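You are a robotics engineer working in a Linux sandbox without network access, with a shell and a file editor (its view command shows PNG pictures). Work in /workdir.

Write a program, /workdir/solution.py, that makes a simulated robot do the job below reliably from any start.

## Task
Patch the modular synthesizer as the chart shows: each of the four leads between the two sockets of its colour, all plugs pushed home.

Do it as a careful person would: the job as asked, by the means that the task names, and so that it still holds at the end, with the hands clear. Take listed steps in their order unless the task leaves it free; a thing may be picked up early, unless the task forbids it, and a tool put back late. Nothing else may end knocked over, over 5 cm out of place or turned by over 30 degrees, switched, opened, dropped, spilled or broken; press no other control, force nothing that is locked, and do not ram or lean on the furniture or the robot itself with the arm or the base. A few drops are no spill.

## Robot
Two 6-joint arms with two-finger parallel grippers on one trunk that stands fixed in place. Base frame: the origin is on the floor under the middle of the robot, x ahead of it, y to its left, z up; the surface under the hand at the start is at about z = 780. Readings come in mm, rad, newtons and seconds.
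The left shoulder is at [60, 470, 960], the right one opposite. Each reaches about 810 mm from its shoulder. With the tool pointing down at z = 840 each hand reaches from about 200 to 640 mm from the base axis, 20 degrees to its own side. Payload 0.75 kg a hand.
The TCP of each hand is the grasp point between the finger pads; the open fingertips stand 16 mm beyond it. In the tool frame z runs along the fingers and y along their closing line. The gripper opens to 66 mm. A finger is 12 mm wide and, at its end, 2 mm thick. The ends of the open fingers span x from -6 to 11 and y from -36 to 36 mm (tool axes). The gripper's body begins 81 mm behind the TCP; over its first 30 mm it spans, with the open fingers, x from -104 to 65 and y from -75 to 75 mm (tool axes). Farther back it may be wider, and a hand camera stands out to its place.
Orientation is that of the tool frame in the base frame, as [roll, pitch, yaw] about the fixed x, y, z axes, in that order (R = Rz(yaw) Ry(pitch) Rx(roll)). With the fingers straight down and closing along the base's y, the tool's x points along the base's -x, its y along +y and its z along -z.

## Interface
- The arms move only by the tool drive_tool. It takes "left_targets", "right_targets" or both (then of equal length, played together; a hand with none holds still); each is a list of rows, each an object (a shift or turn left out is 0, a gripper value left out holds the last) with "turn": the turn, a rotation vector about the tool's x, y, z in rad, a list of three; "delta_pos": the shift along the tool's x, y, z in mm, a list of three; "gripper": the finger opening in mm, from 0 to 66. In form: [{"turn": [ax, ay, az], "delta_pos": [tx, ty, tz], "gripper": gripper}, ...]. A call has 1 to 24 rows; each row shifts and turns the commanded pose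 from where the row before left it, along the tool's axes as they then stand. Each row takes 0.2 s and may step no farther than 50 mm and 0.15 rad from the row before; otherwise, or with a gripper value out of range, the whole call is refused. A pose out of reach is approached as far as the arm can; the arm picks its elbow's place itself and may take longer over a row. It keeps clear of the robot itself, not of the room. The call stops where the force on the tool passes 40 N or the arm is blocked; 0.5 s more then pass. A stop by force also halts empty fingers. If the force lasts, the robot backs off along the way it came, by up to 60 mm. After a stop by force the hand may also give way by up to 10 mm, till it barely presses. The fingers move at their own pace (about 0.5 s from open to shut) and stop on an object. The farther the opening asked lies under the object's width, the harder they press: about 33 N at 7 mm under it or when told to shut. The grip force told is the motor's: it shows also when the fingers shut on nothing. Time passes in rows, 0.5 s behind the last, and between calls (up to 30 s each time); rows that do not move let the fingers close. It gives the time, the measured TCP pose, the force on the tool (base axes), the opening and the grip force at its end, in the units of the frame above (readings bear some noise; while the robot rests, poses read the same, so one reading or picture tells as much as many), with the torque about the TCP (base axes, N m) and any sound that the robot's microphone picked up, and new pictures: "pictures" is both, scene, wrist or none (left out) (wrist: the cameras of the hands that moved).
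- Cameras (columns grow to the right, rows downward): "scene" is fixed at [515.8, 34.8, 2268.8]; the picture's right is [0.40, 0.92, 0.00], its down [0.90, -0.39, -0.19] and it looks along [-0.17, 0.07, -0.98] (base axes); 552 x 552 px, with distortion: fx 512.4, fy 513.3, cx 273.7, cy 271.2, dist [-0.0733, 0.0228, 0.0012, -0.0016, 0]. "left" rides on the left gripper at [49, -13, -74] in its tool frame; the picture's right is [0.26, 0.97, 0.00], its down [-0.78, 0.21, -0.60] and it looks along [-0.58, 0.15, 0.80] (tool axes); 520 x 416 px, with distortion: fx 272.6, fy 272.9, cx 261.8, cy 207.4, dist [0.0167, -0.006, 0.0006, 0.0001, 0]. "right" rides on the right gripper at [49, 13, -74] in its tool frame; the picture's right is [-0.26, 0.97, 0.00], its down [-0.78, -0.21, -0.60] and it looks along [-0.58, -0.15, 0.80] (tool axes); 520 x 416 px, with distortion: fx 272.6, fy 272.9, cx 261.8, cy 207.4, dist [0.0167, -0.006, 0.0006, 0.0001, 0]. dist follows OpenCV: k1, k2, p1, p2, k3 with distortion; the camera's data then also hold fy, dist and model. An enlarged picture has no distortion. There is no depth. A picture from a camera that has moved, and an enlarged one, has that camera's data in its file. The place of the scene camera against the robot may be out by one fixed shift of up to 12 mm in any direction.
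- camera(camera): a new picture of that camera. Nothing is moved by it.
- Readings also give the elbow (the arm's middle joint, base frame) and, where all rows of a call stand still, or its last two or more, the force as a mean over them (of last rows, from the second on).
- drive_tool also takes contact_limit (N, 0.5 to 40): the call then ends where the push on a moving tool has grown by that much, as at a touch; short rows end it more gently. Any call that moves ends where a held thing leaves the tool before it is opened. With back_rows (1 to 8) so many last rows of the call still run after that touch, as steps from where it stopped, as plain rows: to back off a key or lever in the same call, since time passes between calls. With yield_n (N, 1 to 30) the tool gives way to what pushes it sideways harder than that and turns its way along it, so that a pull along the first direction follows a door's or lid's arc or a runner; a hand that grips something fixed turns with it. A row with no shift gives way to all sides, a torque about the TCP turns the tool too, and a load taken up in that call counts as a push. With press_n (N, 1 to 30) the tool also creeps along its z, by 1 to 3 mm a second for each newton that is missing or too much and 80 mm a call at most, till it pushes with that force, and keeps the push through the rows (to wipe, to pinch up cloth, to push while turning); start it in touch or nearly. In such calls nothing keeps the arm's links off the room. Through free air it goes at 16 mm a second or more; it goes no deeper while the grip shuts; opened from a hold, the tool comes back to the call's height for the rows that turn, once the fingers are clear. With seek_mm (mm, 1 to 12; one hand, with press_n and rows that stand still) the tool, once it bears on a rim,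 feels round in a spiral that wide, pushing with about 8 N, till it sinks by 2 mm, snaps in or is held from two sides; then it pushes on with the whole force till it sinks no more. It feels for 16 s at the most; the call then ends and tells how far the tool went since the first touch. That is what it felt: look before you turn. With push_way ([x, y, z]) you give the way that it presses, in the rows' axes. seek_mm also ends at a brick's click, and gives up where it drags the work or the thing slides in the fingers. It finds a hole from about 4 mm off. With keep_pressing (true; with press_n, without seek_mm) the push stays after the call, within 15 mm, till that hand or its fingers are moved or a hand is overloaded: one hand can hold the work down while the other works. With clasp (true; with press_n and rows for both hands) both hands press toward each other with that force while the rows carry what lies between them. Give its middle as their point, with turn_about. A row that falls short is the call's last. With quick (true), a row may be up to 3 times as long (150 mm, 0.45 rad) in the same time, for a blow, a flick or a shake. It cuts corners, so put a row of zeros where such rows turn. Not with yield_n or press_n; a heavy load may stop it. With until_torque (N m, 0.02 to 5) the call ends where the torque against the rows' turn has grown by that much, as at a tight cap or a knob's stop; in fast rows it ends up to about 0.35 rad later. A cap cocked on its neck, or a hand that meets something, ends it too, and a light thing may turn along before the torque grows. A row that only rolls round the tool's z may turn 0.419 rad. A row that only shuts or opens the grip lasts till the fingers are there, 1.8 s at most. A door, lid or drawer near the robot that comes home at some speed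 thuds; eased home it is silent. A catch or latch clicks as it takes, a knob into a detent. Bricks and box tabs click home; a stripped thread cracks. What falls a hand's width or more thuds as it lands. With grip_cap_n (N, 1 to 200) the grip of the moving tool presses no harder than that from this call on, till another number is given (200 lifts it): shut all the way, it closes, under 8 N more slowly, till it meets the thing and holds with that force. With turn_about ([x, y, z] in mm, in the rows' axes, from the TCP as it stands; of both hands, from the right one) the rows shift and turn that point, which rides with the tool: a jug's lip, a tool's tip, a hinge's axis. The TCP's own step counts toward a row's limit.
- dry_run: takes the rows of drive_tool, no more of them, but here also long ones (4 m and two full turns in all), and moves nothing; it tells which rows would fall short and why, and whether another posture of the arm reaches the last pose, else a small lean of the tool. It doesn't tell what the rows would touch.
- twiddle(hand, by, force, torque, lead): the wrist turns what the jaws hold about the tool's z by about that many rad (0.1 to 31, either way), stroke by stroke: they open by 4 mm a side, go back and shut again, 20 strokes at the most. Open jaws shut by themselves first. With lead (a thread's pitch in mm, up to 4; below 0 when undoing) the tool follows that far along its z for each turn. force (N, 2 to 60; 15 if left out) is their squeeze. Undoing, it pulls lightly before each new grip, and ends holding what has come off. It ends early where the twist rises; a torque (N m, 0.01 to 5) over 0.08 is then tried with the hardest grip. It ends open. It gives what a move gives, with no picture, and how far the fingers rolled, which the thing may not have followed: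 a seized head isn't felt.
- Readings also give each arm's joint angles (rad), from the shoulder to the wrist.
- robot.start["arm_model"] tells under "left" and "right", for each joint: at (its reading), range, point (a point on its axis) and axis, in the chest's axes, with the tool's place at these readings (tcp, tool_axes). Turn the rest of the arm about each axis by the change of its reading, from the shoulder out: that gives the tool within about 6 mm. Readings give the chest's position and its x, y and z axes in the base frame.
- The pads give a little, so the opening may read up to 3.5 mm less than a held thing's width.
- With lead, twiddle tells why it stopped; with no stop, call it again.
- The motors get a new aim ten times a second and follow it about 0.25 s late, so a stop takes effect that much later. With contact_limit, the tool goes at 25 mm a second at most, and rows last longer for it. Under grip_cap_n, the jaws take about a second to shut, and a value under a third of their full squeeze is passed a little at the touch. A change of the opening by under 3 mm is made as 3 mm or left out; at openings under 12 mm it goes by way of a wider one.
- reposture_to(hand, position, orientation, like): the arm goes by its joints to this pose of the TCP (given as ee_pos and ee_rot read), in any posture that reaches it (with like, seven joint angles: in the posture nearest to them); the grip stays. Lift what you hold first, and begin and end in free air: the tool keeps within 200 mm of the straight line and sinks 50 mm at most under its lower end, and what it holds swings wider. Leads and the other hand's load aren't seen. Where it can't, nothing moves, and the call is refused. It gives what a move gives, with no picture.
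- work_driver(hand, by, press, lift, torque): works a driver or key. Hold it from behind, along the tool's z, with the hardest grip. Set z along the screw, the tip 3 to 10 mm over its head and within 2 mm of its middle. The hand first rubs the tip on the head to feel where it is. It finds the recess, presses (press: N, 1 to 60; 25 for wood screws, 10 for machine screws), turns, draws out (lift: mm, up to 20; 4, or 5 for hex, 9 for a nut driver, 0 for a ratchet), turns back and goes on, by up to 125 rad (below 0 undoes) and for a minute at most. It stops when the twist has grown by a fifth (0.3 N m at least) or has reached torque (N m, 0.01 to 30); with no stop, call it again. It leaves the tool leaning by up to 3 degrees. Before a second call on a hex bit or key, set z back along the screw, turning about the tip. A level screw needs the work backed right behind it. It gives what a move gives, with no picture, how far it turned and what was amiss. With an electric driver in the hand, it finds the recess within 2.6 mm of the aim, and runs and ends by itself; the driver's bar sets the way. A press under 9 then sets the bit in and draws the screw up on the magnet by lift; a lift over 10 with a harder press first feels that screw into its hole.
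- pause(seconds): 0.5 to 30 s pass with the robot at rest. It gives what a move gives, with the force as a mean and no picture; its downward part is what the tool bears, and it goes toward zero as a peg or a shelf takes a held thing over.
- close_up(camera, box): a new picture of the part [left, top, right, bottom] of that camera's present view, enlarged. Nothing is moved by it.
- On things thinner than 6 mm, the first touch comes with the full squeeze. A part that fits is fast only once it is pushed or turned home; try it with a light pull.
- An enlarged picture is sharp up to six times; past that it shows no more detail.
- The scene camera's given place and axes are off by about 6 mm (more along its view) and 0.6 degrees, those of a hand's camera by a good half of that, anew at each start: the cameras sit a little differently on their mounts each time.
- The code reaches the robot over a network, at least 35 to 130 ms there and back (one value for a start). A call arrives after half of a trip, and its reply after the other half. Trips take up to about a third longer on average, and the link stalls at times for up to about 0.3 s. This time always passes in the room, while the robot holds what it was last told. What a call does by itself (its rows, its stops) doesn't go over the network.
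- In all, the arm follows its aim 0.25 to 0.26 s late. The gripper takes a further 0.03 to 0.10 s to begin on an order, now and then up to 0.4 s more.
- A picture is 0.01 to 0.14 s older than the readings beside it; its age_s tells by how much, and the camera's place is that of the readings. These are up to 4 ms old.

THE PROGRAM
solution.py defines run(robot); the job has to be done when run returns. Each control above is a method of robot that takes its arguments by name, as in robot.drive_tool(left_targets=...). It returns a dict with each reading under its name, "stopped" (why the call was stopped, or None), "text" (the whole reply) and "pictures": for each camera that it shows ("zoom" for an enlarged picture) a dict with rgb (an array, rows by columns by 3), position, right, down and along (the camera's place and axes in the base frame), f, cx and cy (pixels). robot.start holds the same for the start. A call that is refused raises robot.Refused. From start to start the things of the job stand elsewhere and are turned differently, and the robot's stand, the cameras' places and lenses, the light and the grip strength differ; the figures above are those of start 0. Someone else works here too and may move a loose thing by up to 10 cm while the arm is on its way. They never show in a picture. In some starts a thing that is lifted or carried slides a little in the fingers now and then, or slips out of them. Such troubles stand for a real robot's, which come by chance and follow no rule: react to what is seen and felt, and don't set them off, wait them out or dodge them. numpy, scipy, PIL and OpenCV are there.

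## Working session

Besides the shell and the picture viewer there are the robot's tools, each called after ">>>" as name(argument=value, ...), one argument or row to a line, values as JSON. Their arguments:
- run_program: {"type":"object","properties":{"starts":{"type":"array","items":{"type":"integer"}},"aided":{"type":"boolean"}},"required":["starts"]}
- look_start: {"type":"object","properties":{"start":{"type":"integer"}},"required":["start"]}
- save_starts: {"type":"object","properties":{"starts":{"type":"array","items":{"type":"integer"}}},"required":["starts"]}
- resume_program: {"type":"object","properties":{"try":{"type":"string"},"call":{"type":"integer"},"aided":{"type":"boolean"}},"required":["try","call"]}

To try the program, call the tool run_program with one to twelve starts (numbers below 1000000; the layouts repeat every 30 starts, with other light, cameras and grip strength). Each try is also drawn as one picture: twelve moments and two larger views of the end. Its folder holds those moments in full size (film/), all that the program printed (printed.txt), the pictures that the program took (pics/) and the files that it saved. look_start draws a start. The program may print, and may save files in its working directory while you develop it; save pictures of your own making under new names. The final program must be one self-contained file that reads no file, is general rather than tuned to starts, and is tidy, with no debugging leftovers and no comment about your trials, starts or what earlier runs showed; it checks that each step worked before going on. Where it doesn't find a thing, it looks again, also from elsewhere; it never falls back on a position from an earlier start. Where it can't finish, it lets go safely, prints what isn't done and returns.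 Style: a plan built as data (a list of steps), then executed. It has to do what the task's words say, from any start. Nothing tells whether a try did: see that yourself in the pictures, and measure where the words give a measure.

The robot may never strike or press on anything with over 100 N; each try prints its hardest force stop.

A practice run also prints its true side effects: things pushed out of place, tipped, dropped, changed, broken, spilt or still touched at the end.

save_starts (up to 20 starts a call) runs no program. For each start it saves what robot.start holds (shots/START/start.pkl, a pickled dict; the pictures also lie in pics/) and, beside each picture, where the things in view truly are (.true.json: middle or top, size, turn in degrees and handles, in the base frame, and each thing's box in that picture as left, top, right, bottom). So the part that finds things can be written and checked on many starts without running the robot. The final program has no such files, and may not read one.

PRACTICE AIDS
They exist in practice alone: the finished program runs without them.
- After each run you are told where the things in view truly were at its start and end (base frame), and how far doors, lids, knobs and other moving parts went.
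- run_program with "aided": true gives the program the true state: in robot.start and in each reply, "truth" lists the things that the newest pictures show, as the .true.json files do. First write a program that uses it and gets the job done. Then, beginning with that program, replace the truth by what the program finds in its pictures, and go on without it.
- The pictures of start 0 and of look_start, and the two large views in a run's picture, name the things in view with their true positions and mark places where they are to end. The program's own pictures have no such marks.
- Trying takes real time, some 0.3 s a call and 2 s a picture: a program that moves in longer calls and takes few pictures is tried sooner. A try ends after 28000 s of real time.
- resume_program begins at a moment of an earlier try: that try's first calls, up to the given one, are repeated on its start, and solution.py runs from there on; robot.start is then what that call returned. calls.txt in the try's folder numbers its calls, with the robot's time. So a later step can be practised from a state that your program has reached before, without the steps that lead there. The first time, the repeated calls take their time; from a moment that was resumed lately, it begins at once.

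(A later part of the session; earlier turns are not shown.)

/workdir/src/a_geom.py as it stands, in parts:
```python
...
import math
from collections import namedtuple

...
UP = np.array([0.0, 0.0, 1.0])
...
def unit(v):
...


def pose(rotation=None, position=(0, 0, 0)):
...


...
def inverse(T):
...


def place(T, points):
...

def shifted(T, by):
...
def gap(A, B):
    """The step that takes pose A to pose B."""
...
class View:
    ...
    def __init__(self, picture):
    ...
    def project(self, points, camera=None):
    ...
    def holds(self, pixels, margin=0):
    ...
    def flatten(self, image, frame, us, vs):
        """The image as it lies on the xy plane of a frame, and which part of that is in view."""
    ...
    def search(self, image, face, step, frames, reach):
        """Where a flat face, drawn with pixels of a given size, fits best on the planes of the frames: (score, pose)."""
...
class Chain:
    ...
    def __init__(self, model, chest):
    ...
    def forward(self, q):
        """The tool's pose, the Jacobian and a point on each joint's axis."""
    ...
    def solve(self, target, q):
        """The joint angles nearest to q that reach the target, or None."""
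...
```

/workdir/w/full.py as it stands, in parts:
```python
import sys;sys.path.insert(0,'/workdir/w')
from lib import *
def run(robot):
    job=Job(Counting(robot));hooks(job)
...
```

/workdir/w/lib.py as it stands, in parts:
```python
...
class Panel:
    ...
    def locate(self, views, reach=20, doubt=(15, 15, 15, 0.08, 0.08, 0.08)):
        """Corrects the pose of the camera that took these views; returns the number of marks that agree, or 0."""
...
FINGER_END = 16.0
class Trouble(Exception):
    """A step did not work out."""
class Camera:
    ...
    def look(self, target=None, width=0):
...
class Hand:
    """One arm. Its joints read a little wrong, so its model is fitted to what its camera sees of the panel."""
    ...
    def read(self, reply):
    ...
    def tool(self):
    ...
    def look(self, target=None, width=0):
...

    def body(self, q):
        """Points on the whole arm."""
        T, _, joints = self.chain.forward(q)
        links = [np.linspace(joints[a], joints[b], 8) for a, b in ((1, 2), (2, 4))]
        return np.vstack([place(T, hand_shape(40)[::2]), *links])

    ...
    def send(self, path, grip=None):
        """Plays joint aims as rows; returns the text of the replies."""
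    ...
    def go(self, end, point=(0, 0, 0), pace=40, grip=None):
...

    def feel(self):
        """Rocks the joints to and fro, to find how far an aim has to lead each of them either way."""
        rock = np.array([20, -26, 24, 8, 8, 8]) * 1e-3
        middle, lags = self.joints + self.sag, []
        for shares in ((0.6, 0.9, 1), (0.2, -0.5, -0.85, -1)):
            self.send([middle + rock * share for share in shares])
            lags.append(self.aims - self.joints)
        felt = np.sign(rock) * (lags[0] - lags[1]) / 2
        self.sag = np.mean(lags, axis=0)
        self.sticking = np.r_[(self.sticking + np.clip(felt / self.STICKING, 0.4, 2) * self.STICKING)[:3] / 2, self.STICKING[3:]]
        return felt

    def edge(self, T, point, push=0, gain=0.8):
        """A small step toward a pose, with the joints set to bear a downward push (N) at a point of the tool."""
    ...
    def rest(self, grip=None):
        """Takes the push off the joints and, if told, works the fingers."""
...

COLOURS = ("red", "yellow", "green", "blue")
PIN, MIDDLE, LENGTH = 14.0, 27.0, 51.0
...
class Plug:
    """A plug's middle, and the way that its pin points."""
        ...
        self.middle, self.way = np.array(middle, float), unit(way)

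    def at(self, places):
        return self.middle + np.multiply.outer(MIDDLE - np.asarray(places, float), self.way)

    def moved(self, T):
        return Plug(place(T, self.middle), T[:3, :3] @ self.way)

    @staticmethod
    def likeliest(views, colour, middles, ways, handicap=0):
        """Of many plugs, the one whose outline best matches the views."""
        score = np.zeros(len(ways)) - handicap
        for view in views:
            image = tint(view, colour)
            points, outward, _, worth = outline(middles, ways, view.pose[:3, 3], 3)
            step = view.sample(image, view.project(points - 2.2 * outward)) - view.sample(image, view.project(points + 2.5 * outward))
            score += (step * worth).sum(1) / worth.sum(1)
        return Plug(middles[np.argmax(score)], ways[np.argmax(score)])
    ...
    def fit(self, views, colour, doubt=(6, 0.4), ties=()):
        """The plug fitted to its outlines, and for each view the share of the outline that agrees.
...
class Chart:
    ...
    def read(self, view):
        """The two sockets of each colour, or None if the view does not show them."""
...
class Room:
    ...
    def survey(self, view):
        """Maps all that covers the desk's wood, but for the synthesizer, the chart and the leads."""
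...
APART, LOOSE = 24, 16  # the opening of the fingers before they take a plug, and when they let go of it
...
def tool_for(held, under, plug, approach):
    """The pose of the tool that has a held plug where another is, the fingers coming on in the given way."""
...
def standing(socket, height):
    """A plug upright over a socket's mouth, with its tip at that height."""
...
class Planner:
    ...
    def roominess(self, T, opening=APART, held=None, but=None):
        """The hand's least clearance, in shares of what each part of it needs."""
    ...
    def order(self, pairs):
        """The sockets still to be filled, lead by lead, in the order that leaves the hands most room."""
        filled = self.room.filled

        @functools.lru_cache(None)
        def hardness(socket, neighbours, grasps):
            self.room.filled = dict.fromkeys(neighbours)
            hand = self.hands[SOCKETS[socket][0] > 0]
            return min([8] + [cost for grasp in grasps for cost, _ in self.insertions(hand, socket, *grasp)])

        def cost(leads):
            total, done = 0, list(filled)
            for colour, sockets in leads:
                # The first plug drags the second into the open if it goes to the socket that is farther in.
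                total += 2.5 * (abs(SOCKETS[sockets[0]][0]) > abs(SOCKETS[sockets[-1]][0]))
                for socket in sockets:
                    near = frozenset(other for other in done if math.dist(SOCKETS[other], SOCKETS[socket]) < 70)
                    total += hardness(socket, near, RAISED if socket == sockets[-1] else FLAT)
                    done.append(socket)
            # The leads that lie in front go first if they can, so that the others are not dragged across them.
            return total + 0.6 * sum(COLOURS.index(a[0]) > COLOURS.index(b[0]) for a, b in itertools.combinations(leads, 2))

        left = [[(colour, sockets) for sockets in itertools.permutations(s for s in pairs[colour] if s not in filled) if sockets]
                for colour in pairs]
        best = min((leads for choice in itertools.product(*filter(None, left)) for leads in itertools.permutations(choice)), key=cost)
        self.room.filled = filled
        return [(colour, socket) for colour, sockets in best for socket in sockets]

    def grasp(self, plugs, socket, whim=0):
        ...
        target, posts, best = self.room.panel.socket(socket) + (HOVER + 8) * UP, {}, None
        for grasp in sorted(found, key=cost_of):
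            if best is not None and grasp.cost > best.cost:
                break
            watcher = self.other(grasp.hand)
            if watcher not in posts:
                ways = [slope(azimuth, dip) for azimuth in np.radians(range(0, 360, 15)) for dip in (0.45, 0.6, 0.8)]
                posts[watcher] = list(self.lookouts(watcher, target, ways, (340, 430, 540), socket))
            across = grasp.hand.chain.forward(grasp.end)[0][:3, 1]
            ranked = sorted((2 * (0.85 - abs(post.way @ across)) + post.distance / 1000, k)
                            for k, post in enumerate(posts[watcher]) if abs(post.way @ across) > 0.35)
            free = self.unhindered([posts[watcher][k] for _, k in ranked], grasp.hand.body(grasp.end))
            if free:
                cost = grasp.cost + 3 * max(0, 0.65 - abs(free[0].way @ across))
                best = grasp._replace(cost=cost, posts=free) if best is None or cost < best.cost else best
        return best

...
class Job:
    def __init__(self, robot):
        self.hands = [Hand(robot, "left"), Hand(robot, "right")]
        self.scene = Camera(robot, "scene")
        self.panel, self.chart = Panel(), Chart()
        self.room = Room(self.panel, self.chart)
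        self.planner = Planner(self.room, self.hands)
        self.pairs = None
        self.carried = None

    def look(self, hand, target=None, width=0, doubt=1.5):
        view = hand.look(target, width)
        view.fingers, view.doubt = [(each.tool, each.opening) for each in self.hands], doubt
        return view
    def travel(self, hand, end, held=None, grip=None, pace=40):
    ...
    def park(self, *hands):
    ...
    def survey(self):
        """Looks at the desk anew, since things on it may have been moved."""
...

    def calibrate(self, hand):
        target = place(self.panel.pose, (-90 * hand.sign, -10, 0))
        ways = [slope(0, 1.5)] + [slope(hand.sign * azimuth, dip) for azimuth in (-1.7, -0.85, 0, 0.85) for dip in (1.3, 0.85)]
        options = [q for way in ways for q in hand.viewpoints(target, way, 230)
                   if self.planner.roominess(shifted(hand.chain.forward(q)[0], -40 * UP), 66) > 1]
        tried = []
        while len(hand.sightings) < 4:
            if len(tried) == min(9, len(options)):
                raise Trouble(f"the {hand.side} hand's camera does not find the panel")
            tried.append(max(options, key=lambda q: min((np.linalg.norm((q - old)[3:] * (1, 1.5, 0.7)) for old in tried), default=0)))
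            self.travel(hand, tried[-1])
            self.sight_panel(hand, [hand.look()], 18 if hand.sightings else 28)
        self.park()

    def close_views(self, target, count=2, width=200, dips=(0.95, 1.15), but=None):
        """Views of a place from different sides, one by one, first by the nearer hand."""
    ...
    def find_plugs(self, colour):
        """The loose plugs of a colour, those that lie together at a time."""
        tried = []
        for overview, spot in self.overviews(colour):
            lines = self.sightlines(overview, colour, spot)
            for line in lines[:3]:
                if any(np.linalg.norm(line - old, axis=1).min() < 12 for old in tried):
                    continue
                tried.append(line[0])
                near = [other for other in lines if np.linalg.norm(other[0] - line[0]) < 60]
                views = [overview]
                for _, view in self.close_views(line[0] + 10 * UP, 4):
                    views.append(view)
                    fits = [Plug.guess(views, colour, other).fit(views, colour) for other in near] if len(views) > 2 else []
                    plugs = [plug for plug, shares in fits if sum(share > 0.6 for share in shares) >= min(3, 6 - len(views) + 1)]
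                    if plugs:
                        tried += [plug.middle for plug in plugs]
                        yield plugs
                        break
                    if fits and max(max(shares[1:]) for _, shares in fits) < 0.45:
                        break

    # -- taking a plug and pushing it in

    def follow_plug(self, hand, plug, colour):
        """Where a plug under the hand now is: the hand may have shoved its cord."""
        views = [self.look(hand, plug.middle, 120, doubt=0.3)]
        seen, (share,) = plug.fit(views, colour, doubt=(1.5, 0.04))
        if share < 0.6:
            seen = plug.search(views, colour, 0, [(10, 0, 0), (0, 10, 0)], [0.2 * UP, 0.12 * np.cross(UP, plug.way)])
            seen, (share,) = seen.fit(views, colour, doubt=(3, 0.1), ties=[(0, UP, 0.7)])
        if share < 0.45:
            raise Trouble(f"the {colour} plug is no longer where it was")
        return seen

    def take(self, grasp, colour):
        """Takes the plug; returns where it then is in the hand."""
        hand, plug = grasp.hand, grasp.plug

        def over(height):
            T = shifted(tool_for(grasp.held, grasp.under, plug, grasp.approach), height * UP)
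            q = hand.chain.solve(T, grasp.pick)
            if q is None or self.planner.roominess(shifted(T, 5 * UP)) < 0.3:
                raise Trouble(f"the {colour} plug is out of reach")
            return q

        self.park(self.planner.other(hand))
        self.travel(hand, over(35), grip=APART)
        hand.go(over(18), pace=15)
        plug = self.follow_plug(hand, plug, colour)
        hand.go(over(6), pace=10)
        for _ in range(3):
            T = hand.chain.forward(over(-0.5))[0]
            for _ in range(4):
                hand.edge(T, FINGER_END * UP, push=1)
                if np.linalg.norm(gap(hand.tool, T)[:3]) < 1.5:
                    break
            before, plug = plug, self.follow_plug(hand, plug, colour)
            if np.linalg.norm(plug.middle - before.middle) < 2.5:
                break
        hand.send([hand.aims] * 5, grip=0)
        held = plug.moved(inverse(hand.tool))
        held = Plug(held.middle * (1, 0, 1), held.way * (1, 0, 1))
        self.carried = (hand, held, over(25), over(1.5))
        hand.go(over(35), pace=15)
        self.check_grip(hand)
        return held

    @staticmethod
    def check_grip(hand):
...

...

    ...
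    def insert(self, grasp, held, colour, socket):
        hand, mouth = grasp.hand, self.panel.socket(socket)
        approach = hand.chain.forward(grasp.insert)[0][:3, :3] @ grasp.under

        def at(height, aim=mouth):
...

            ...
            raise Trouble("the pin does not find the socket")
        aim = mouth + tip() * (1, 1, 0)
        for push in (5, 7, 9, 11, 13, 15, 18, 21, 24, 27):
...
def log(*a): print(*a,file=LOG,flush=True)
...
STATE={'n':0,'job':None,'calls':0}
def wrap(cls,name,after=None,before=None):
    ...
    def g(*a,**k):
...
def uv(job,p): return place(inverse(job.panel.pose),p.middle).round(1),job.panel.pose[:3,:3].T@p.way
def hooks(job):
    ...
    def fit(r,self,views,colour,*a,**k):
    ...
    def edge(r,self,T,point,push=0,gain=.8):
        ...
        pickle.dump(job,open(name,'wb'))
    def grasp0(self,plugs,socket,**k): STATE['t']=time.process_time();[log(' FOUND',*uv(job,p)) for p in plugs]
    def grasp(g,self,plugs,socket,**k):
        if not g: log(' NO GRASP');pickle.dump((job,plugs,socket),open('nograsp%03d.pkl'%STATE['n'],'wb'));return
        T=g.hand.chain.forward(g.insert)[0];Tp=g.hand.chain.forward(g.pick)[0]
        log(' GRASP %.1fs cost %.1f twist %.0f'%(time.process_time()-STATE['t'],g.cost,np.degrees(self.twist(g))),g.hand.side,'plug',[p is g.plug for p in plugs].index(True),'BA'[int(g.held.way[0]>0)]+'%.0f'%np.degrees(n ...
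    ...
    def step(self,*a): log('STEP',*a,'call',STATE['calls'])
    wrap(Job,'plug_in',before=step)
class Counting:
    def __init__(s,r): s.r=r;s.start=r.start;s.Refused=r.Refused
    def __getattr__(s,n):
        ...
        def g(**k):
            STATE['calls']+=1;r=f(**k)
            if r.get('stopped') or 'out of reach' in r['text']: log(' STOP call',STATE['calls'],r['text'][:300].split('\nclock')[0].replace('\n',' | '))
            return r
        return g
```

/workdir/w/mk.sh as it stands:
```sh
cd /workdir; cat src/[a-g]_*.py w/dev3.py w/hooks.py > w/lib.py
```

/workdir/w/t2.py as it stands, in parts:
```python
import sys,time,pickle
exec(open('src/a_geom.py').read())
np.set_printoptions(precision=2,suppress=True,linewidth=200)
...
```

```bash
cd /workdir; python - <<'E'
p='src/d_plug.py';s=open(p).read()
s=s.replace('COLOURS = ("red", "yellow", "green", "blue")','COLOURS = ("red", "green", "yellow", "blue")')
open(p,'w').write(s)
p='src/a_geom.py';s=open(p).read()
s=s.replace('from collections import namedtuple','from collections import Counter, namedtuple')
open(p,'w').write(s)
p='src/g_job.py';s=open(p).read()
s=s.replace('''        self.pairs = None
        self.carried = None
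''','''        self.pairs = None
        # For each filled socket, how far from home its plug was last seen to be.
        self.heights = {}
        self.attempts = Counter()
        self.carried = None
''')
s=s.replace('''        """The loose plugs of a colour, those that lie together at a time."""''','''        """A loose plug of the colour, with its fellow if that lies beside it."""''')
s=s.replace('''                    if plugs:
                        tried += [plug.middle for plug in plugs]
                        yield plugs
                        break
                    if fits and max(max(shares[1:]) for _, shares in fits) < 0.45:
                        break
''','''                    if plugs:
                        return plugs
                    if fits and max(max(shares[1:]) for _, shares in fits) < 0.45:
                        break
        raise Trouble(f"no loose {colour} plug is to be seen")
''')
a=s.index('    # -- taking a plug and pushing it in');b=s.index('    @staticmethod\n    def check_grip')
s=s[:a]+'''    # -- taking a plug and pushing it in

    def follow_plug(self, hand, plug, colour):
        """Where a plug under the hand now is: the hand may have shoved its cord."""
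        if abs(plug.way @ unit(plug.middle - (hand.tool @ hand.mount)[:3, 3])) > 0.78:
            return plug  # seen from its end, it cannot be placed any better
        views = [self.look(hand, plug.middle, 120, doubt=0.3)]
        seen, (share,) = plug.fit(views, colour, doubt=(1.5, 0.04))
        if share < 0.65:
            moved = plug.search(views, colour, 0, [(10, 0, 0), (0, 10, 0)], [0.2 * UP, 0.12 * np.cross(UP, plug.way)])
            moved, (better,) = moved.fit(views, colour, doubt=(3, 0.1), ties=[(0, UP, 0.7)])
            if better > share + 0.15:
                seen, share = moved, better
        if share < 0.4:
            raise Trouble(f"the {colour} plug is no longer where it was")
        return seen

    def grip(self, grasp, colour):
        """Shuts the fingers on the plug; returns where it then is in the hand."""
        hand, plug = grasp.hand, grasp.plug

        def over(height):
            T = shifted(tool_for(grasp.held, grasp.under, plug, grasp.approach), height * UP)
            q = hand.chain.solve(T, grasp.pick)
            if q is None or self.planner.roominess(shifted(T, max(0, 4 - height) * UP)) < 0.1:
                raise Trouble(f"the {colour} plug is out of reach")
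            return q

        self.park(self.planner.other(hand))
        self.travel(hand, over(35), grip=APART)
        hand.go(over(18), pace=15)
        plug = self.follow_plug(hand, plug, colour)
        hand.go(over(6), pace=10)
        for _ in range(3):
            T = hand.chain.forward(over(-0.5))[0]
            for _ in range(4):
                hand.edge(T, FINGER_END * UP, push=1)
                if np.linalg.norm(gap(hand.tool, T)[:3]) < 1.5:
                    break
            before, plug = plug, self.follow_plug(hand, plug, colour)
            if np.linalg.norm(plug.middle - before.middle) < 2.5:
                break
        hand.send([hand.aims] * 5, grip=0)
        self.check_grip(hand)
        held = plug.moved(inverse(hand.tool))
        return Plug(held.middle * (1, 0, 1), held.way * (1, 0, 1))

    def take(self, grasp, colour):
        """Picks the plug up; returns where it then is in the hand."""
        hand, held = grasp.hand, self.grip(grasp, colour)
        self.carried = (hand, held, shifted(hand.tool, 2 * UP), hand.joints)
        hand.move_by(35 * UP, pace=15)
        self.check_grip(hand)
        return held

    def lay_down(self, hand, held, T, near):
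        """Brings the tool with its plug to a pose, in a posture near the given one, and lets go."""
        above, down = (hand.chain.solve(shifted(T, height * UP), near) for height in (30, 0))
        if above is None or down is None:
            raise Trouble("the place for the plug is out of reach")
        self.travel(hand, above, held, pace=30)
        hand.go(down, pace=10)
        hand.rest(grip=APART)
        self.carried = None
        hand.move_by(35 * UP, pace=15)

'''+s[b:]
a=s.index('        aim = mouth + tip() * (1, 1, 0)')
s=s[:a]+'''        self.push_home(hand, held, colour, socket)

    def push_home(self, hand, held, colour, socket):
        """Pushes a plug whose pin is in the socket, harder and harder till it snaps, and lets go of it."""
        self.carried, self.room.filled[socket] = None, colour
        start, tip = hand.tool, held.at(0)
        upright = tool_for(held, (0, 1, 0), standing(place(start, tip), 0), start[:3, 1])
        snapped = False
        for push in (5, 7, 9, 11, 13, 15, 18, 21, 24, 27):
            T = shifted(upright, (place(hand.tool, tip)[2] - place(start, tip)[2] - 1) * UP)
            text = hand.edge(T, tip, push - 2 * snapped, gain=1)
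            if snapped:
                break
            snapped = "snap" in text
        hand.rest()
        self.let_go(hand)
        watcher = self.planner.other(hand)
        self.heights[socket] = self.height_in(watcher, colour, socket)
        self.park(watcher, hand)

    def let_go(self, hand):
        """Opens a hand and draws it back the way it points, out from between the cords."""
        hand.rest(grip=LOOSE)
        for back, pace in ((25, 10), (60, 25)):
            step = -back * hand.tool[:3, 2]
            if self.planner.roominess(shifted(hand.tool, step), LOOSE) > 0.3:
                hand.move_by(step, pace)

    def height_in(self, hand, colour, socket):
        """How far a plug in the socket is from home, or None if the hand's camera shows none there."""
        home = standing(self.panel.socket(socket), -PIN)
        pair = [self.look(hand, home.at(PIN), 260), self.look(hand, home.middle, 90, doubt=0.2)]
        if not self.panel.locate(pair, 10):
            return None
        upright = [(MIDDLE, way, 0.3) for way in np.eye(3)[:2]]
        plug = Plug.likeliest(pair[1:], colour, home.middle + np.outer(np.arange(13), UP), np.tile(home.way, (13, 1)))
        seen, (share,) = plug.fit(pair[1:], colour, (3, 0.03), upright)
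        return seen.middle[2] - home.middle[2] if share > 0.55 else None

    def plug_in(self, colour, socket):
        """Puts a loose plug of the colour into the socket. One that lies badly is first laid elsewhere."""
        whim = min(self.attempts[socket], 2)
        self.attempts[socket] += 1
        anchor = next((self.panel.socket(other) for other, its in self.room.filled.items() if its == colour), None)
        for bearable in (6 if whim < 2 else 0, 9, np.inf):
            self.survey()
            plugs = self.find_plugs(colour)
            grasp = self.planner.grasp(plugs, socket, whim)
            cost = np.inf if grasp is None else grasp.cost - whim
            shift = self.planner.shift(plugs, socket, anchor, whim) if cost > bearable else None
            if shift is None:
                break
            self.lay_down(shift.hand, self.take(shift, colour), shift.hand.chain.forward(shift.end)[0], shift.end)
        if grasp is None:
            raise Trouble(f"the {colour} plug cannot be taken as it lies")
        self.insert(grasp, self.take(grasp, colour), colour, socket)

    def reseat(self, colour, socket):
        """Pushes home a plug that stands proud in its socket."""
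        self.survey()
        del self.room.filled[socket]
        try:
            grasp = self.planner.grasp([standing(self.panel.socket(socket), self.heights[socket] - PIN)], socket, whim=1)
            if grasp is None:
                raise Trouble(f"the plug in {socket} cannot be taken")
            self.push_home(grasp.hand, self.grip(grasp, colour), colour, socket)
        finally:
            self.room.filled[socket] = colour

    def inspect(self):
        """Looks at every plug that was put in, from more sides if need be. One that no view shows counts as out."""
        self.survey()
        self.heights = {}
        for socket, colour in list(self.room.filled.items()):
            for hand, _ in () if socket in self.heights else self.close_views(self.panel.socket(socket) + 14 * UP, 5, dips=(0.6, 0.8), but=socket):
                for other, its in self.room.filled.items():
                    if other not in self.heights and (other == socket or hand.sees(self.panel.socket(other), 430)):
                        height = self.height_in(hand, its, other)
                        if height is not None:
                            self.heights[other] = height
                if socket in self.heights:
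                    break
            if socket not in self.heights:
                del self.room.filled[socket]
        self.park()

    def is_home(self, socket):
        return self.heights.get(socket) is not None and self.heights[socket] < 1.2

    def plan(self):
        """The steps that are left."""
        proud = [socket for socket in self.room.filled if self.heights.get(socket) is not None and not self.is_home(socket)]
        return ([("reseat", self.room.filled[socket], socket) for socket in proud]
                + [("plug_in", colour, socket) for colour, socket in self.planner.order(self.pairs)])

    def recover(self):
        """After trouble: lays a held plug back where it came from, and parks both hands."""
        carried, self.carried = self.carried, None
        if carried and carried[0].opening > 6:
            self.park(self.planner.other(carried[0]))
            carried[0].move_by(25 * UP, pace=10)
            self.lay_down(*carried)
        for hand in self.hands:
            if hand.opening < LOOSE - 3:
                self.let_go(hand)
        self.park()


# ---------------------------------------------------------------- the plan

PREPARATION = [("park",), ("find_panel",), ("read_chart",), ("calibrate", "left"), ("calibrate", "right")]
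TRIES, ROUNDS = 4, 3


def attempt(job, step):
    """Runs a step, given as the name of one of the job's methods and its arguments; tells whether it worked."""
    try:
        getattr(job, step[0])(*step[1:])
        return True
    except (Trouble, job.refused) as trouble:
        print(f"{' '.join(step)}: {trouble}")
        return False


def carry_out(job, plan):
    """Runs the steps in turn, each a few times if need be; tells whether all of them worked."""
    worked = []
    for step in plan:
        for _ in range(TRIES):
            done = attempt(job, step)
            if done:
                break
            any(attempt(job, ("recover",)) for _ in range(TRIES))
        worked.append(done)
    return all(worked)


def run(robot):
    job = Job(robot)
    if not all(carry_out(job, [step]) for step in PREPARATION):
        print("Not done: no lead is patched.")
        return
    for _ in range(ROUNDS):
        plan = job.plan()
        if plan:
            carry_out(job, plan + [("inspect",)])
    missing = [f"{colour} plug in {socket}" for colour, pair in job.pairs.items() for socket in pair if not job.is_home(socket)]
    print("Not done: " + ", ".join(missing) if missing else "All four leads are patched, and all plugs were seen to be home.")
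'''
s=s.replace('''    def calibrate(self, hand):
''','''    def calibrate(self, side):
        """Fits a hand's model to views of the panel from several sides."""
        hand = self.hands[side == "right"]
''')
s=s.replace('''        self.hands = [Hand(robot, "left"), Hand(robot, "right")]
''','''        self.refused = robot.Refused
        self.hands = [Hand(robot, "left"), Hand(robot, "right")]
''')
s=s.replace('grasp.insert','grasp.end')
s=s.replace('''        whim = min(self.attempts[socket], 2)
''','''        if socket in self.room.filled:
            return
        whim = min(self.attempts[socket], 2)
''')
open(p,'w').write(s)
p='src/c_hand.py';s=open(p).read()
s=s.replace('''    def feel(self):''','''    def move_by(self, shift, pace):
        """Shifts the tool, as far as it can reach."""
        ends = (self.chain.solve(shifted(self.tool, share * shift), self.joints) for share in (1, 0.6, 0.3, 0))
        self.go(next(q for q in ends if q is not None), pace=pace)

    def feel(self):''')
s=s.replace('''    def body(self, q):''','''    def sees(self, point, within):
        camera = self.tool @ self.mount
        return np.linalg.norm(point - camera[:3, 3]) < within and self.camera.lens.holds(self.camera.lens.project(point, camera), 50)

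    def body(self, q):''')
open(p,'w').write(s)
p='src/f_plan.py';s=open(p).read()
s=s.replace("key=cost)\n        self.room.filled = filled","key=cost)\n        self.room.filled = filled")
open(p,'w').write(s)
p='w/hooks.py';s=open(p).read()
s=s.replace('g.insert','g.end').replace('def grasp0(self,plugs,socket,**k)','def grasp0(self,plugs,socket,*a,**k)').replace('def grasp(g,self,plugs,socket,**k)','def grasp(g,self,plugs,socket,*a,**k)')
s=s.replace("""    wrap(Job,'plug_in',before=step)
""","""    wrap(Job,'plug_in',before=step);wrap(Job,'reseat',before=lambda s,*a:log('STEP reseat',*a));wrap(Job,'inspect',before=lambda s:log('STEP inspect call',STATE['calls']))
    def shift(g,self,plugs,socket,*a):
        pickle.dump((job,plugs,socket),open('shift%03d.pkl'%STATE['n'],'wb'))
        if not g: log(' SHIFT NONE');return
        log(' SHIFT cost %.1f'%g.cost,g.hand.side,'BA'[int(g.held.way[0]>0)]+'%.0f'%np.degrees(np.arccos(g.held.way[2])),'to',*uv(job,g.held.moved(g.hand.chain.forward(g.end)[0])))
    wrap(Planner,'shift',shift)
    def surv(r,self): STATE['s']=STATE.get('s',0)+1;cv2.imwrite('survey%02d.png'%STATE['s'],STATE['last'][...,::-1])
    def surv(r,self):
        STATE['s']=STATE.get('s',0)+1;v=self.scene.look(self.panel.pose[:3,3],680)
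        im,_=v.flatten(v.rgb,shifted(self.panel.pose,-25*UP),np.arange(-330,330,1.),np.arange(170,-190,-1.));cv2.imwrite('s%02d.png'%STATE['s'],im[...,::-1]);log('SURVEY',STATE['s'])
    wrap(Job,'survey',surv)
    def tr(self,*a):
        Exception.__init__(self,*a);log(' TROUBLE',*a,[f.name for f in traceback.extract_stack()[-6:-1] if f.name!='g'][-2:])
    Trouble.__init__=tr
""").replace("    def surv(r,self): STATE['s']=STATE.get('s',0)+1;cv2.imwrite('survey%02d.png'%STATE['s'],STATE['last'][...,::-1])\n","")
s=s.replace("log(' STOP call',STATE['calls'],r['text'][:300].split('\\nclock')[0].replace('\\n',' | '))","log(' STOP call',STATE['calls'],r.get('stopped') or 'out of reach')")
s+='''
Job.__getstate__=lambda s:{k:v for k,v in s.__dict__.items() if k!='refused'}
_run=run
def run(robot):
    wrap(Job,'__init__',lambda r,self,*a:hooks(self));wrap(Job,'read_chart',lambda r,self:log('PANEL',self.panel.pose[:3,3].round()))
    _run(Counting(robot))
'''
open(p,'w').write(s)
open('w/full.py','w').write("import sys;sys.path.insert(0,'/workdir/w')\nfrom lib import run\n")
open('w/summ.py','w').write('''import sys,re
for d in sys.argv[1:]:
    out='== '+d
    for l in open(d+'/log.txt'):
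        l=re.sub(r'\\s+',' ',l).replace('[ ','[').replace(' ]',']').strip();w=l.split(' ')[0]
        num=lambda t:[float(x) for x in re.findall(r'-?\\d+\\.?\\d*',t)]
        if w=='PANEL': out+=' '+l[6:]
        elif w=='STEP': out+='\\n'+re.sub(r'(\\w)\\w* (filter|oscillator|wobble|output|envelope) ',lambda m:m[1]+' '+m[2][:3]+'.',l[5:]).replace('call ','#')+':'
        elif w=='SURVEY': out+=' s'+l[7:]
        elif w=='FOUND': x=num(l);out+=' (%d,%d,%d>%.1f,%.1f,%.1f)'%tuple(x)
        elif w=='GRASP': m=re.search(r'cost (\\S+) twist (\\S+) (\\w)\\w+ plug (\\d) (\\S+) room (\\S+) az (\\S+)',l);out+=' %s%s %s c%s r%s az%s'%(m[3].upper(),m[4],m[5],m[1],m[6],m[7])
        elif w=='HEIGHT': out+=' h'+l.split(' ')[-1]
        elif w=='SHIFT': out+=' '+re.sub(r'\\.\\d*(?=[ \\]])','',l.split('] [')[0])
        elif w in('NO','TROUBLE','STOP','CORD'): out+=' '+l+';'
    print(out)
''')
E
sh w/mk.sh; cp w/full.py solution.py; cd /tmp; python -c "
import sys;sys.path.insert(0,'/workdir/w');import lib"; python -m pyflakes /workdir/w/lib.py 2>&1 | head
```

```text
python3.13: No module named pyflakes
```

>>> run_program(
  starts=[0,2,5,9,14,17],
)

```text
start 0: the program ran to its end; ended at 1000 s after 756 calls; force stops 0; side effects: none; picture: runs/029_start0/film.png
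truly, at the start (base frame, mm): red patch lead middle [263.0, 360.0, 783.0]; red patch plug middle [289.0, 265.0, 785.0], turned -131.0 degrees; red patch plug middle [328.0, 286.0, 785.0], turned -134.0 degrees; green patch lead middle [407.0, 354.0, 783.0]; green patch plug middle [386.0, 257.0, 785.0], turned -163.0 degrees; green patch plug middle [430.0, 257.0, 785.0], turned -168.0 degrees; yellow patch lead middle [250.0, -332.0, 783.0]; yellow patch plug middle [251.0, -233.0, 785.0], turned 175.0 degrees; yellow patch plug middle [294.0, -243.0, 785.0], turned -147.0 degrees; blue patch lead middle [426.0, -301.0, 783.0]; blue patch plug middle [393.0, -207.0, 785.0], turned -163.0 degrees; blue patch plug middle [437.0, -202.0, 785.0], turned -154.0 degrees; output knob middle [412.0, -88.0, 838.0], turned to -0.0 degrees (shut -135.0, open 135.0); envelope knob middle [409.0, -29.0, 838.0], turned to -0.0 degrees (shut -135.0, open 135.0); filter knob middle [406.0, 30.0, 838.0], turned to -0.0 degrees (shut -135.0, open 135.0); wobble knob middle [400.0, 148.0, 838.0], turned to -0.0 degrees (shut -135.0, open 135.0)
truly, at the end (base frame, mm): red patch lead middle [325.0, 19.0, 852.0]; red patch plug middle [324.0, 71.0, 842.0], turned 126.0 degrees; red patch plug middle [353.0, 42.0, 842.0], turned -79.0 degrees; green patch lead middle [364.0, 109.0, 880.0]; green patch plug middle [347.0, 159.0, 842.0], turned 131.0 degrees; green patch plug middle [323.0, 40.0, 842.0], turned -130.0 degrees; yellow patch lead middle [358.0, -26.0, 933.0]; yellow patch plug middle [359.0, -76.0, 842.0], turned 50.0 degrees; yellow patch plug middle [340.0, 12.0, 842.0], turned 16.0 degrees; blue patch lead middle [361.0, -70.0, 926.0]; blue patch plug middle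 [330.0, -47.0, 842.0], turned -37.0 degrees; blue patch plug middle [333.0, -106.0, 842.0], turned -65.0 degrees; wobble knob middle [400.0, 148.0, 838.0], turned to -0.0 degrees (shut -135.0, open 135.0); oscillator knob middle [403.0, 89.0, 838.0], turned to -0.0 degrees (shut -135.0, open 135.0); output knob middle [412.0, -88.0, 838.0], turned to -0.0 degrees (shut -135.0, open 135.0); modular synthesizer middle [366.0, 28.0, 806.0], turned -87.0 degrees
truly, parts that move: output knob turns from -135 (shut) to 135 (open) degrees: -0 at the start, -0 to -0 on the way, -0 at the end; envelope knob turns from -135 (shut) to 135 (open) degrees: -0 at the start, -0 to -0 on the way, -0 at the end; filter knob turns from -135 (shut) to 135 (open) degrees: -0 at the start, -0 to -0 on the way, -0 at the end; wobble knob turns from -135 (shut) to 135 (open) degrees: -0 at the start, -0 to -0 on the way, -0 at the end; oscillator knob turns from -135 (shut) to 135 (open) degrees: -0 at the start, -0 to -0 on the way, -0 at the end; drums channel fader slides from 0 (shut) to 72 (open) mm: 0 at the start, 0 to 0 on the way, 0 at the end; step two button slides from 0 (shut) to 3 (open) mm: -0 at the start, -0 to -0 on the way, -0 at the end; step one button slides from 0 (shut) to 3 (open) mm: -0 at the start, -0 to -0 on the way, -0 at the end
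reseat yellow filter out: the plug is not in the fingers
Not done: yellow plug in filter out

start 2: the program ran to its end; ended at 1844 s after 991 calls; force stops 0; side effects: none; picture: runs/029_start2/film.png
truly, at the start (base frame, mm): red patch lead middle [381.0, 191.0, 783.0]; red patch plug middle [362.0, 93.0, 785.0], turned -158.0 degrees; red patch plug middle [406.0, 95.0, 785.0], turned -161.0 degrees; green patch lead middle [467.0, 199.0, 783.0]; green patch plug middle [446.0, 102.0, 785.0], turned -163.0 degrees; green patch plug middle [490.0, 103.0, 785.0], turned -168.0 degrees; yellow patch lead middle [359.0, -480.0, 783.0]; yellow patch plug middle [311.0, -393.0, 785.0], turned -126.0 degrees; yellow patch plug middle [353.0, -381.0, 785.0], turned -153.0 degrees; blue patch lead middle [489.0, -459.0, 783.0]; blue patch plug middle [418.0, -390.0, 785.0], turned -70.0 degrees; blue patch plug middle [455.0, -366.0, 785.0], turned -128.0 degrees; output knob middle [486.0, -242.0, 838.0], turned to -0.0 degrees (shut -135.0, open 135.0); envelope knob middle [480.0, -183.0, 838.0], turned to -0.0 degrees (shut -135.0, open 135.0); wobble knob middle [461.0, -7.0, 838.0], turned to -0.0 degrees (shut -135.0, open 135.0); filter knob middle [473.0, -124.0, 838.0], turned to -0.0 degrees (shut -135.0, open 135.0)
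truly, at the end (base frame, mm): red patch lead middle [443.0, -83.0, 916.0]; red patch plug middle [389.0, -88.0, 842.0], turned 114.0 degrees; red patch plug middle [420.0, -116.0, 842.0], turned 156.0 degrees; green patch lead middle [474.0, -11.0, 910.0]; yellow patch lead middle [458.0, -182.0, 921.0]; yellow patch plug middle [433.0, -233.0, 842.0], turned 48.0 degrees; yellow patch plug middle [408.0, -146.0, 842.0], turned 12.0 degrees; blue patch lead middle [354.0, -161.0, 849.0]; blue patch plug middle [364.0, -231.0, 786.0], turned 168.0 degrees; blue patch plug middle [402.0, -206.0, 842.0], turned 85.0 degrees; patch chart middle [371.0, 453.0, 835.0], turned -92.0 degrees; modular synthesizer middle [434.0, -129.0, 806.0], turned -84.0 degrees; envelope knob middle [480.0, -183.0, 838.0], turned to 0.0 degrees (shut -135.0, open 135.0); filter knob middle [473.0, -124.0, 838.0], turned to 0.0 degrees (shut -135.0, open 135.0)
truly, parts that move: output knob turns from -135 (shut) to 135 (open) degrees: -0 at the start, -0 to -0 on the way, 0 at the end; envelope knob turns from -135 (shut) to 135 (open) degrees: -0 at the start, -0 to -0 on the way, 0 at the end; wobble knob turns from -135 (shut) to 135 (open) degrees: -0 at the start, -0 to -0 on the way, 0 at the end; filter knob turns from -135 (shut) to 135 (open) degrees: -0 at the start, -0 to -0 on the way, 0 at the end; oscillator knob turns from -135 (shut) to 135 (open) degrees: -0 at the start, -0 to -0 on the way, 0 at the end; step four button slides from 0 (shut) to 3 (open) mm: -0 at the start, -0 to -0 on the way, -0 at the end; step five button slides from 0 (shut) to 3 (open) mm: -0 at the start, -0 to -0 on the way, -0 at the end; mic channel fader slides from 0 (shut) to 72 (open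) mm: 0 at the start, 0 to 0 on the way, 0 at the end
plug_in red filter in: stopped in row 5 (left hand): the held thing left the tool; the commanded pose is now the measured one
plug_in green wobble sine: no loose green plug is to be seen
plug_in green wobble sine: no loose green plug is to be seen
plug_in green wobble sine: no loose green plug is to be seen
plug_in green wobble sine: no loose green plug is to be seen
plug_in blue envelope out: the plug in the fingers cannot be made out
plug_in blue output level: the blue plug cannot be taken as it lies
plug_in blue output level: the blue plug cannot be taken as it lies
plug_in blue output level: the blue plug cannot be taken as it lies
plug_in blue output level: the blue plug cannot be taken as it lies
plug_in green wobble sine: the plug is not in the fingers
plug_in blue output level: the blue plug cannot be taken as it lies
plug_in blue output level: the blue plug cannot be taken as it lies
plug_in blue output level: the blue plug cannot be taken as it lies
plug_in blue output level: the blue plug cannot be taken as it lies
plug_in green filter sweep: no loose green plug is to be seen
plug_in green filter sweep: no loose green plug is to be seen
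plug_in green filter sweep: no loose green plug is to be seen
plug_in green filter sweep: no loose green plug is to be seen
plug_in blue output level: the blue plug cannot be taken as it lies
plug_in blue output level: the blue plug cannot be taken as it lies
plug_in blue output level: the blue plug cannot be taken as it lies
plug_in blue output level: the blue plug cannot be taken as it lies
Not done: green plug in filter sweep, blue plug in output level

start 5: the program ran to its end; ended at 1610 s after 1027 calls; force stops 3, the hardest at 44 N; side effects: none; picture: runs/029_start5/film.png
truly, at the start (base frame, mm): red patch lead middle [467.0, 266.0, 783.0]; red patch plug middle [452.0, 168.0, 785.0], turned -167.0 degrees; red patch plug middle [496.0, 172.0, 785.0], turned -132.0 degrees; green patch lead middle [567.0, 249.0, 783.0]; green patch plug middle [573.0, 150.0, 785.0], turned -148.0 degrees; green patch plug middle [615.0, 163.0, 785.0], turned -154.0 degrees; yellow patch lead middle [483.0, -425.0, 783.0]; yellow patch plug middle [449.0, -333.0, 785.0], turned -164.0 degrees; yellow patch plug middle [492.0, -327.0, 785.0], turned -162.0 degrees; blue patch lead middle [557.0, -390.0, 783.0]; blue patch plug middle [557.0, -291.0, 785.0], turned 177.0 degrees; blue patch plug middle [600.0, -301.0, 785.0], turned -174.0 degrees; compressor output knob middle [470.0, 901.0, 870.0], turned to 0.0 degrees (shut -135.0, open 135.0); patch chart middle [477.0, 470.0, 835.0], turned -86.0 degrees; compressor ratio knob middle [470.0, 951.0, 870.0], turned to 0.0 degrees (shut -135.0, open 135.0); equaliser in switch middle [467.0, 786.0, 728.0], turned to -18.0 degrees (shut -18.0, open 18.0)
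truly, at the end (base frame, mm): red patch lead middle [487.0, -62.0, 846.0]; red patch plug middle [508.0, -20.0, 842.0], turned -101.0 degrees; green patch lead middle [566.0, -13.0, 868.0]; yellow patch lead middle [583.0, -111.0, 875.0]; yellow patch plug middle [538.0, -168.0, 842.0], turned 59.0 degrees; yellow patch plug middle [522.0, -80.0, 842.0], turned -1.0 degrees; blue patch lead middle [559.0, -165.0, 868.0]; blue patch plug middle [509.0, -138.0, 842.0], turned -23.0 degrees; blue patch plug middle [510.0, -196.0, 842.0], turned -6.0 degrees
truly, parts that move: compressor output knob turns from -135 (shut) to 135 (open) degrees: 0 at the start, 0 to 0 on the way, 0 at the end; compressor ratio knob turns from -135 (shut) to 135 (open) degrees: 0 at the start, 0 to 0 on the way, 0 at the end; equaliser in switch turns from -18 (shut) to 18 (open) degrees: -18 at the start, -18 to -18 on the way, -18 at the end; envelope knob turns from -135 (shut) to 135 (open) degrees: -0 at the start, -0 to -0 on the way, -0 at the end; output knob turns from -135 (shut) to 135 (open) degrees: -0 at the start, -0 to -0 on the way, -0 at the end; filter knob turns from -135 (shut) to 135 (open) degrees: -0 at the start, -0 to -0 on the way, 0 at the end; wobble knob turns from -135 (shut) to 135 (open) degrees: -0 at the start, -0 to -0 on the way, 0 at the end; oscillator knob turns from -135 (shut) to 135 (open) degrees: -0 at the start, -0 to -0 on the way, 0 at the end
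plug_in red oscillator out: the red plug cannot be taken as it lies
plug_in red oscillator out: the red plug cannot be taken as it lies
plug_in red oscillator out: stopped in row 10 (left hand): the held thing left the tool; the commanded pose is now the measured one
plug_in blue output level: no loose blue plug is to be seen
plug_in blue output level: the plug is not in the fingers
reseat red filter in: the red plug is no longer where it was
reseat red filter in: the red plug is no longer where it was
reseat red filter in: the red plug is no longer where it was
reseat red filter in: the red plug is no longer where it was
reseat yellow output in: the yellow plug is no longer where it was
reseat yellow output in: the yellow plug is no longer where it was
reseat yellow filter out: stopped in row 1 (right hand): the force on the tool passed its limit at 41 N (the readings are from after the stop); the commanded pose is now the measured one
reseat yellow filter out: stopped in row 2 (right hand): the force on the tool passed its limit at 40 N (the readings are from after the stop); the commanded pose is now the measured one
reseat yellow filter out: stopped in row 1 (right hand): the force on the tool passed its limit at 44 N (the readings are from after the stop); the commanded pose is now the measured one
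Not done: yellow plug in filter out

start 9: the program ran to its end; ended at 861 s after 539 calls; force stops 0; side effects: none; picture: runs/029_start9/film.png
truly, at the start (base frame, mm): red patch lead middle [358.0, 276.0, 784.0]; red patch plug middle [304.0, 191.0, 785.0], turned 156.0 degrees; red patch plug middle [346.0, 179.0, 785.0], turned 162.0 degrees; green patch lead middle [419.0, 281.0, 784.0]; green patch plug middle [404.0, 188.0, 785.0], turned 10.0 degrees; green patch plug middle [448.0, 183.0, 785.0], turned 8.0 degrees; yellow patch lead middle [333.0, -371.0, 783.0]; yellow patch plug middle [298.0, -278.0, 785.0], turned -164.0 degrees; yellow patch plug middle [342.0, -272.0, 785.0], turned -161.0 degrees; blue patch lead middle [419.0, -371.0, 783.0]; blue patch plug middle [387.0, -278.0, 785.0], turned -164.0 degrees; blue patch plug middle [431.0, -273.0, 785.0], turned -155.0 degrees; wobble knob middle [371.0, 86.0, 838.0], turned to -0.0 degrees (shut -135.0, open 135.0); oscillator knob middle [371.0, 27.0, 838.0], turned to -0.0 degrees (shut -135.0, open 135.0); filter knob middle [372.0, -32.0, 838.0], turned to -0.0 degrees (shut -135.0, open 135.0); modular synthesizer middle [332.0, -32.0, 806.0], turned -90.0 degrees
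truly, at the end (base frame, mm): red patch lead middle [332.0, 13.0, 866.0]; red patch plug middle [291.0, 12.0, 842.0], turned -61.0 degrees; red patch plug middle [319.0, -19.0, 842.0], turned 87.0 degrees; green patch lead middle [329.0, 46.0, 862.0]; green patch plug middle [289.0, -19.0, 842.0], turned 87.0 degrees; green patch plug middle [319.0, 99.0, 842.0], turned -23.0 degrees; yellow patch lead middle [365.0, -84.0, 889.0]; yellow patch plug middle [320.0, -137.0, 842.0], turned 54.0 degrees; yellow patch plug middle [305.0, -48.0, 842.0], turned 1.0 degrees; blue patch lead middle [259.0, -137.0, 927.0]; blue patch plug middle [292.0, -106.0, 842.0], turned -168.0 degrees; blue patch plug middle [292.0, -165.0, 842.0], turned 78.0 degrees; output knob middle [372.0, -150.0, 838.0], turned to -0.0 degrees (shut -135.0, open 135.0); envelope knob middle [372.0, -91.0, 838.0], turned to -0.0 degrees (shut -135.0, open 135.0); wobble knob middle [371.0, 86.0, 838.0], turned to -0.0 degrees (shut -135.0, open 135.0); modular synthesizer middle [332.0, -32.0, 806.0], turned -90.0 degrees
truly, parts that move: wobble knob turns from -135 (shut) to 135 (open) degrees: -0 at the start, -0 to -0 on the way, -0 at the end; oscillator knob turns from -135 (shut) to 135 (open) degrees: -0 at the start, -0 to -0 on the way, 0 at the end; filter knob turns from -135 (shut) to 135 (open) degrees: -0 at the start, -0 to -0 on the way, -0 at the end; output knob turns from -135 (shut) to 135 (open) degrees: -0 at the start, -0 to -0 on the way, -0 at the end; envelope knob turns from -135 (shut) to 135 (open) degrees: -0 at the start, -0 to -0 on the way, -0 at the end; step two button slides from 0 (shut) to 3 (open) mm: -0 at the start, -0 to -0 on the way, -0 at the end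; step three button slides from 0 (shut) to 3 (open) mm: -0 at the start, -0 to -0 on the way, -0 at the end; step one button slides from 0 (shut) to 3 (open) mm: -0 at the start, -0 to -0 on the way, -0 at the end
All four leads are patched, and all plugs were seen to be home.

start 14: the program ran to its end; ended at 1679 s after 1063 calls; force stops 0; side effects: none; picture: runs/029_start14/film.png
truly, at the start (base frame, mm): red patch lead middle [269.0, 358.0, 783.0]; red patch plug middle [258.0, 260.0, 785.0], turned -153.0 degrees; red patch plug middle [302.0, 265.0, 785.0], turned -156.0 degrees; green patch lead middle [458.0, 319.0, 783.0]; green patch plug middle [397.0, 240.0, 785.0], turned 160.0 degrees; green patch plug middle [437.0, 222.0, 785.0], turned 169.0 degrees; yellow patch lead middle [245.0, -225.0, 783.0]; yellow patch plug middle [235.0, -127.0, 785.0], turned -179.0 degrees; yellow patch plug middle [279.0, -132.0, 785.0], turned -176.0 degrees; blue patch lead middle [377.0, -307.0, 783.0]; blue patch plug middle [378.0, -208.0, 785.0], turned 177.0 degrees; blue patch plug middle [421.0, -218.0, 785.0], turned -174.0 degrees; output knob middle [419.0, -111.0, 838.0], turned to -0.0 degrees (shut -135.0, open 135.0); envelope knob middle [421.0, -52.0, 838.0], turned to -0.0 degrees (shut -135.0, open 135.0); wobble knob middle [428.0, 125.0, 838.0], turned to -0.0 degrees (shut -135.0, open 135.0); filter knob middle [424.0, 7.0, 838.0], turned to -0.0 degrees (shut -135.0, open 135.0)
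truly, at the end (base frame, mm): red patch lead middle [397.0, 61.0, 916.0]; red patch plug middle [345.0, 55.0, 842.0], turned 128.0 degrees; green patch lead middle [369.0, 86.0, 931.0]; green patch plug middle [342.0, 24.0, 842.0], turned -152.0 degrees; green patch plug middle [377.0, 141.0, 842.0], turned -51.0 degrees; yellow patch lead middle [323.0, -31.0, 881.0]; yellow patch plug middle [368.0, -95.0, 842.0], turned 16.0 degrees; yellow patch plug middle [356.0, -6.0, 842.0], turned 1.0 degrees; blue patch lead middle [352.0, -124.0, 915.0]; blue patch plug middle [356.0, -160.0, 805.0], turned 0.0 degrees; output knob middle [419.0, -111.0, 838.0], turned to 0.0 degrees (shut -135.0, open 135.0); wobble knob middle [428.0, 125.0, 838.0], turned to 0.0 degrees (shut -135.0, open 135.0); envelope knob middle [421.0, -52.0, 838.0], turned to 0.0 degrees (shut -135.0, open 135.0); oscillator knob middle [426.0, 66.0, 838.0], turned to 0.0 degrees (shut -135.0, open 135.0); modular synthesizer middle [384.0, 8.0, 806.0], turned -92.0 degrees
truly, parts that move: output knob turns from -135 (shut) to 135 (open) degrees: -0 at the start, -0 to -0 on the way, 0 at the end; envelope knob turns from -135 (shut) to 135 (open) degrees: -0 at the start, -0 to -0 on the way, 0 at the end; wobble knob turns from -135 (shut) to 135 (open) degrees: -0 at the start, -0 to -0 on the way, 0 at the end; filter knob turns from -135 (shut) to 135 (open) degrees: -0 at the start, -0 to -0 on the way, 0 at the end; oscillator knob turns from -135 (shut) to 135 (open) degrees: -0 at the start, -0 to -0 on the way, 0 at the end; step four button slides from 0 (shut) to 3 (open) mm: -0 at the start, -0 to -0 on the way, -0 at the end; step three button slides from 0 (shut) to 3 (open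) mm: -0 at the start, -0 to -0 on the way, -0 at the end; drums channel fader slides from 0 (shut) to 72 (open) mm: 0 at the start, 0 to 0 on the way, 0 at the end
plug_in blue envelope out: the plug in the fingers cannot be made out
plug_in blue output level: no loose blue plug is to be seen
plug_in blue output level: no loose blue plug is to be seen
plug_in blue output level: no loose blue plug is to be seen
plug_in blue output level: no loose blue plug is to be seen
plug_in blue output level: no loose blue plug is to be seen
plug_in blue output level: no loose blue plug is to be seen
plug_in blue output level: no loose blue plug is to be seen
plug_in blue output level: no loose blue plug is to be seen
plug_in blue output level: no loose blue plug is to be seen
plug_in blue output level: no loose blue plug is to be seen
plug_in blue output level: no loose blue plug is to be seen
plug_in blue output level: no loose blue plug is to be seen
Not done: blue plug in output level

start 17: the program ran to its end; ended at 2075 s after 1086 calls; force stops 1, the hardest at 42 N; side effects: none; picture: runs/029_start17/film.png
truly, at the start (base frame, mm): red patch lead middle [459.0, 311.0, 783.0]; red patch plug middle [420.0, 221.0, 785.0], turned -168.0 degrees; red patch plug middle [464.0, 212.0, 785.0], turned 175.0 degrees; green patch lead middle [524.0, 325.0, 783.0]; green patch plug middle [513.0, 226.0, 785.0], turned -64.0 degrees; green patch plug middle [556.0, 231.0, 785.0], turned -155.0 degrees; yellow patch lead middle [486.0, -342.0, 783.0]; yellow patch plug middle [434.0, -258.0, 785.0], turned -153.0 degrees; yellow patch plug middle [476.0, -244.0, 785.0], turned -151.0 degrees; blue patch lead middle [638.0, -338.0, 783.0]; blue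 patch plug middle [566.0, -271.0, 785.0], turned -136.0 degrees; blue patch plug middle [602.0, -246.0, 785.0], turned -127.0 degrees; wobble knob middle [550.0, 97.0, 838.0], turned to -0.0 degrees (shut -135.0, open 135.0); output knob middle [561.0, -139.0, 838.0], turned to -0.0 degrees (shut -135.0, open 135.0); oscillator knob middle [553.0, 38.0, 838.0], turned to -0.0 degrees (shut -135.0, open 135.0); envelope knob middle [558.0, -80.0, 838.0], turned to -0.0 degrees (shut -135.0, open 135.0)
truly, at the end (base frame, mm): red patch lead middle [455.0, -48.0, 845.0]; red patch plug middle [439.0, 42.0, 788.0], turned 17.0 degrees; green patch lead middle [534.0, 34.0, 869.0]; green patch plug middle [498.0, 108.0, 842.0], turned 120.0 degrees; yellow patch lead middle [538.0, -70.0, 917.0]; yellow patch plug middle [509.0, -127.0, 842.0], turned 66.0 degrees; yellow patch plug middle [489.0, -39.0, 842.0], turned 95.0 degrees; blue patch lead middle [561.0, -103.0, 879.0]; blue patch plug middle [479.0, -98.0, 842.0], turned -25.0 degrees; blue patch plug middle [597.0, -180.0, 791.0], turned -18.0 degrees
truly, parts that move: wobble knob turns from -135 (shut) to 135 (open) degrees: -0 at the start, -0 to -0 on the way, -0 at the end; output knob turns from -135 (shut) to 135 (open) degrees: -0 at the start, -0 to -0 on the way, -0 at the end; oscillator knob turns from -135 (shut) to 135 (open) degrees: -0 at the start, -0 to -0 on the way, -0 at the end; envelope knob turns from -135 (shut) to 135 (open) degrees: -0 at the start, -0 to -0 on the way, -0 at the end; filter knob turns from -135 (shut) to 135 (open) degrees: -0 at the start, -0 to -0 on the way, -0 at the end; step four button slides from 0 (shut) to 3 (open) mm: -0 at the start, -0 to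 -0 on the way, -0 at the end; step five button slides from 0 (shut) to 3 (open) mm: -0 at the start, -0 to -0 on the way, -0 at the end; drums channel fader slides from 0 (shut) to 72 (open) mm: 0 at the start, 0 to 0 on the way, 0 at the end
plug_in red oscillator out: the red plug cannot be taken as it lies
plug_in red oscillator out: the red plug cannot be taken as it lies
plug_in red oscillator out: the red plug cannot be taken as it lies
plug_in red oscillator out: the red plug cannot be taken as it lies
plug_in blue output level: no loose blue plug is to be seen
plug_in blue output level: no loose blue plug is to be seen
plug_in blue output level: no loose blue plug is to be seen
plug_in blue output level: no loose blue plug is to be seen
plug_in red oscillator out: the red plug cannot be taken as it lies
plug_in red oscillator out: the red plug cannot be taken as it lies
plug_in red oscillator out: the red plug cannot be taken as it lies
plug_in red oscillator out: the red plug cannot be taken as it lies
plug_in blue output level: no loose blue plug is to be seen
plug_in blue output level: no loose blue plug is to be seen
plug_in blue output level: no loose blue plug is to be seen
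plug_in blue output level: no loose blue plug is to be seen
reseat red filter in: stopped in row 1 (left hand): the force on the tool passed its limit at 42 N (the readings are from after the stop); the commanded pose is now the measured one
plug_in red oscillator out: the red plug cannot be taken as it lies
plug_in red oscillator out: the red plug cannot be taken as it lies
plug_in red oscillator out: the red plug cannot be taken as it lies
plug_in red oscillator out: the red plug cannot be taken as it lies
plug_in blue output level: no loose blue plug is to be seen
plug_in blue output level: no loose blue plug is to be seen
plug_in blue output level: no loose blue plug is to be seen
plug_in blue output level: no loose blue plug is to be seen
Not done: red plug in oscillator out, red plug in filter in, blue plug in output level
```

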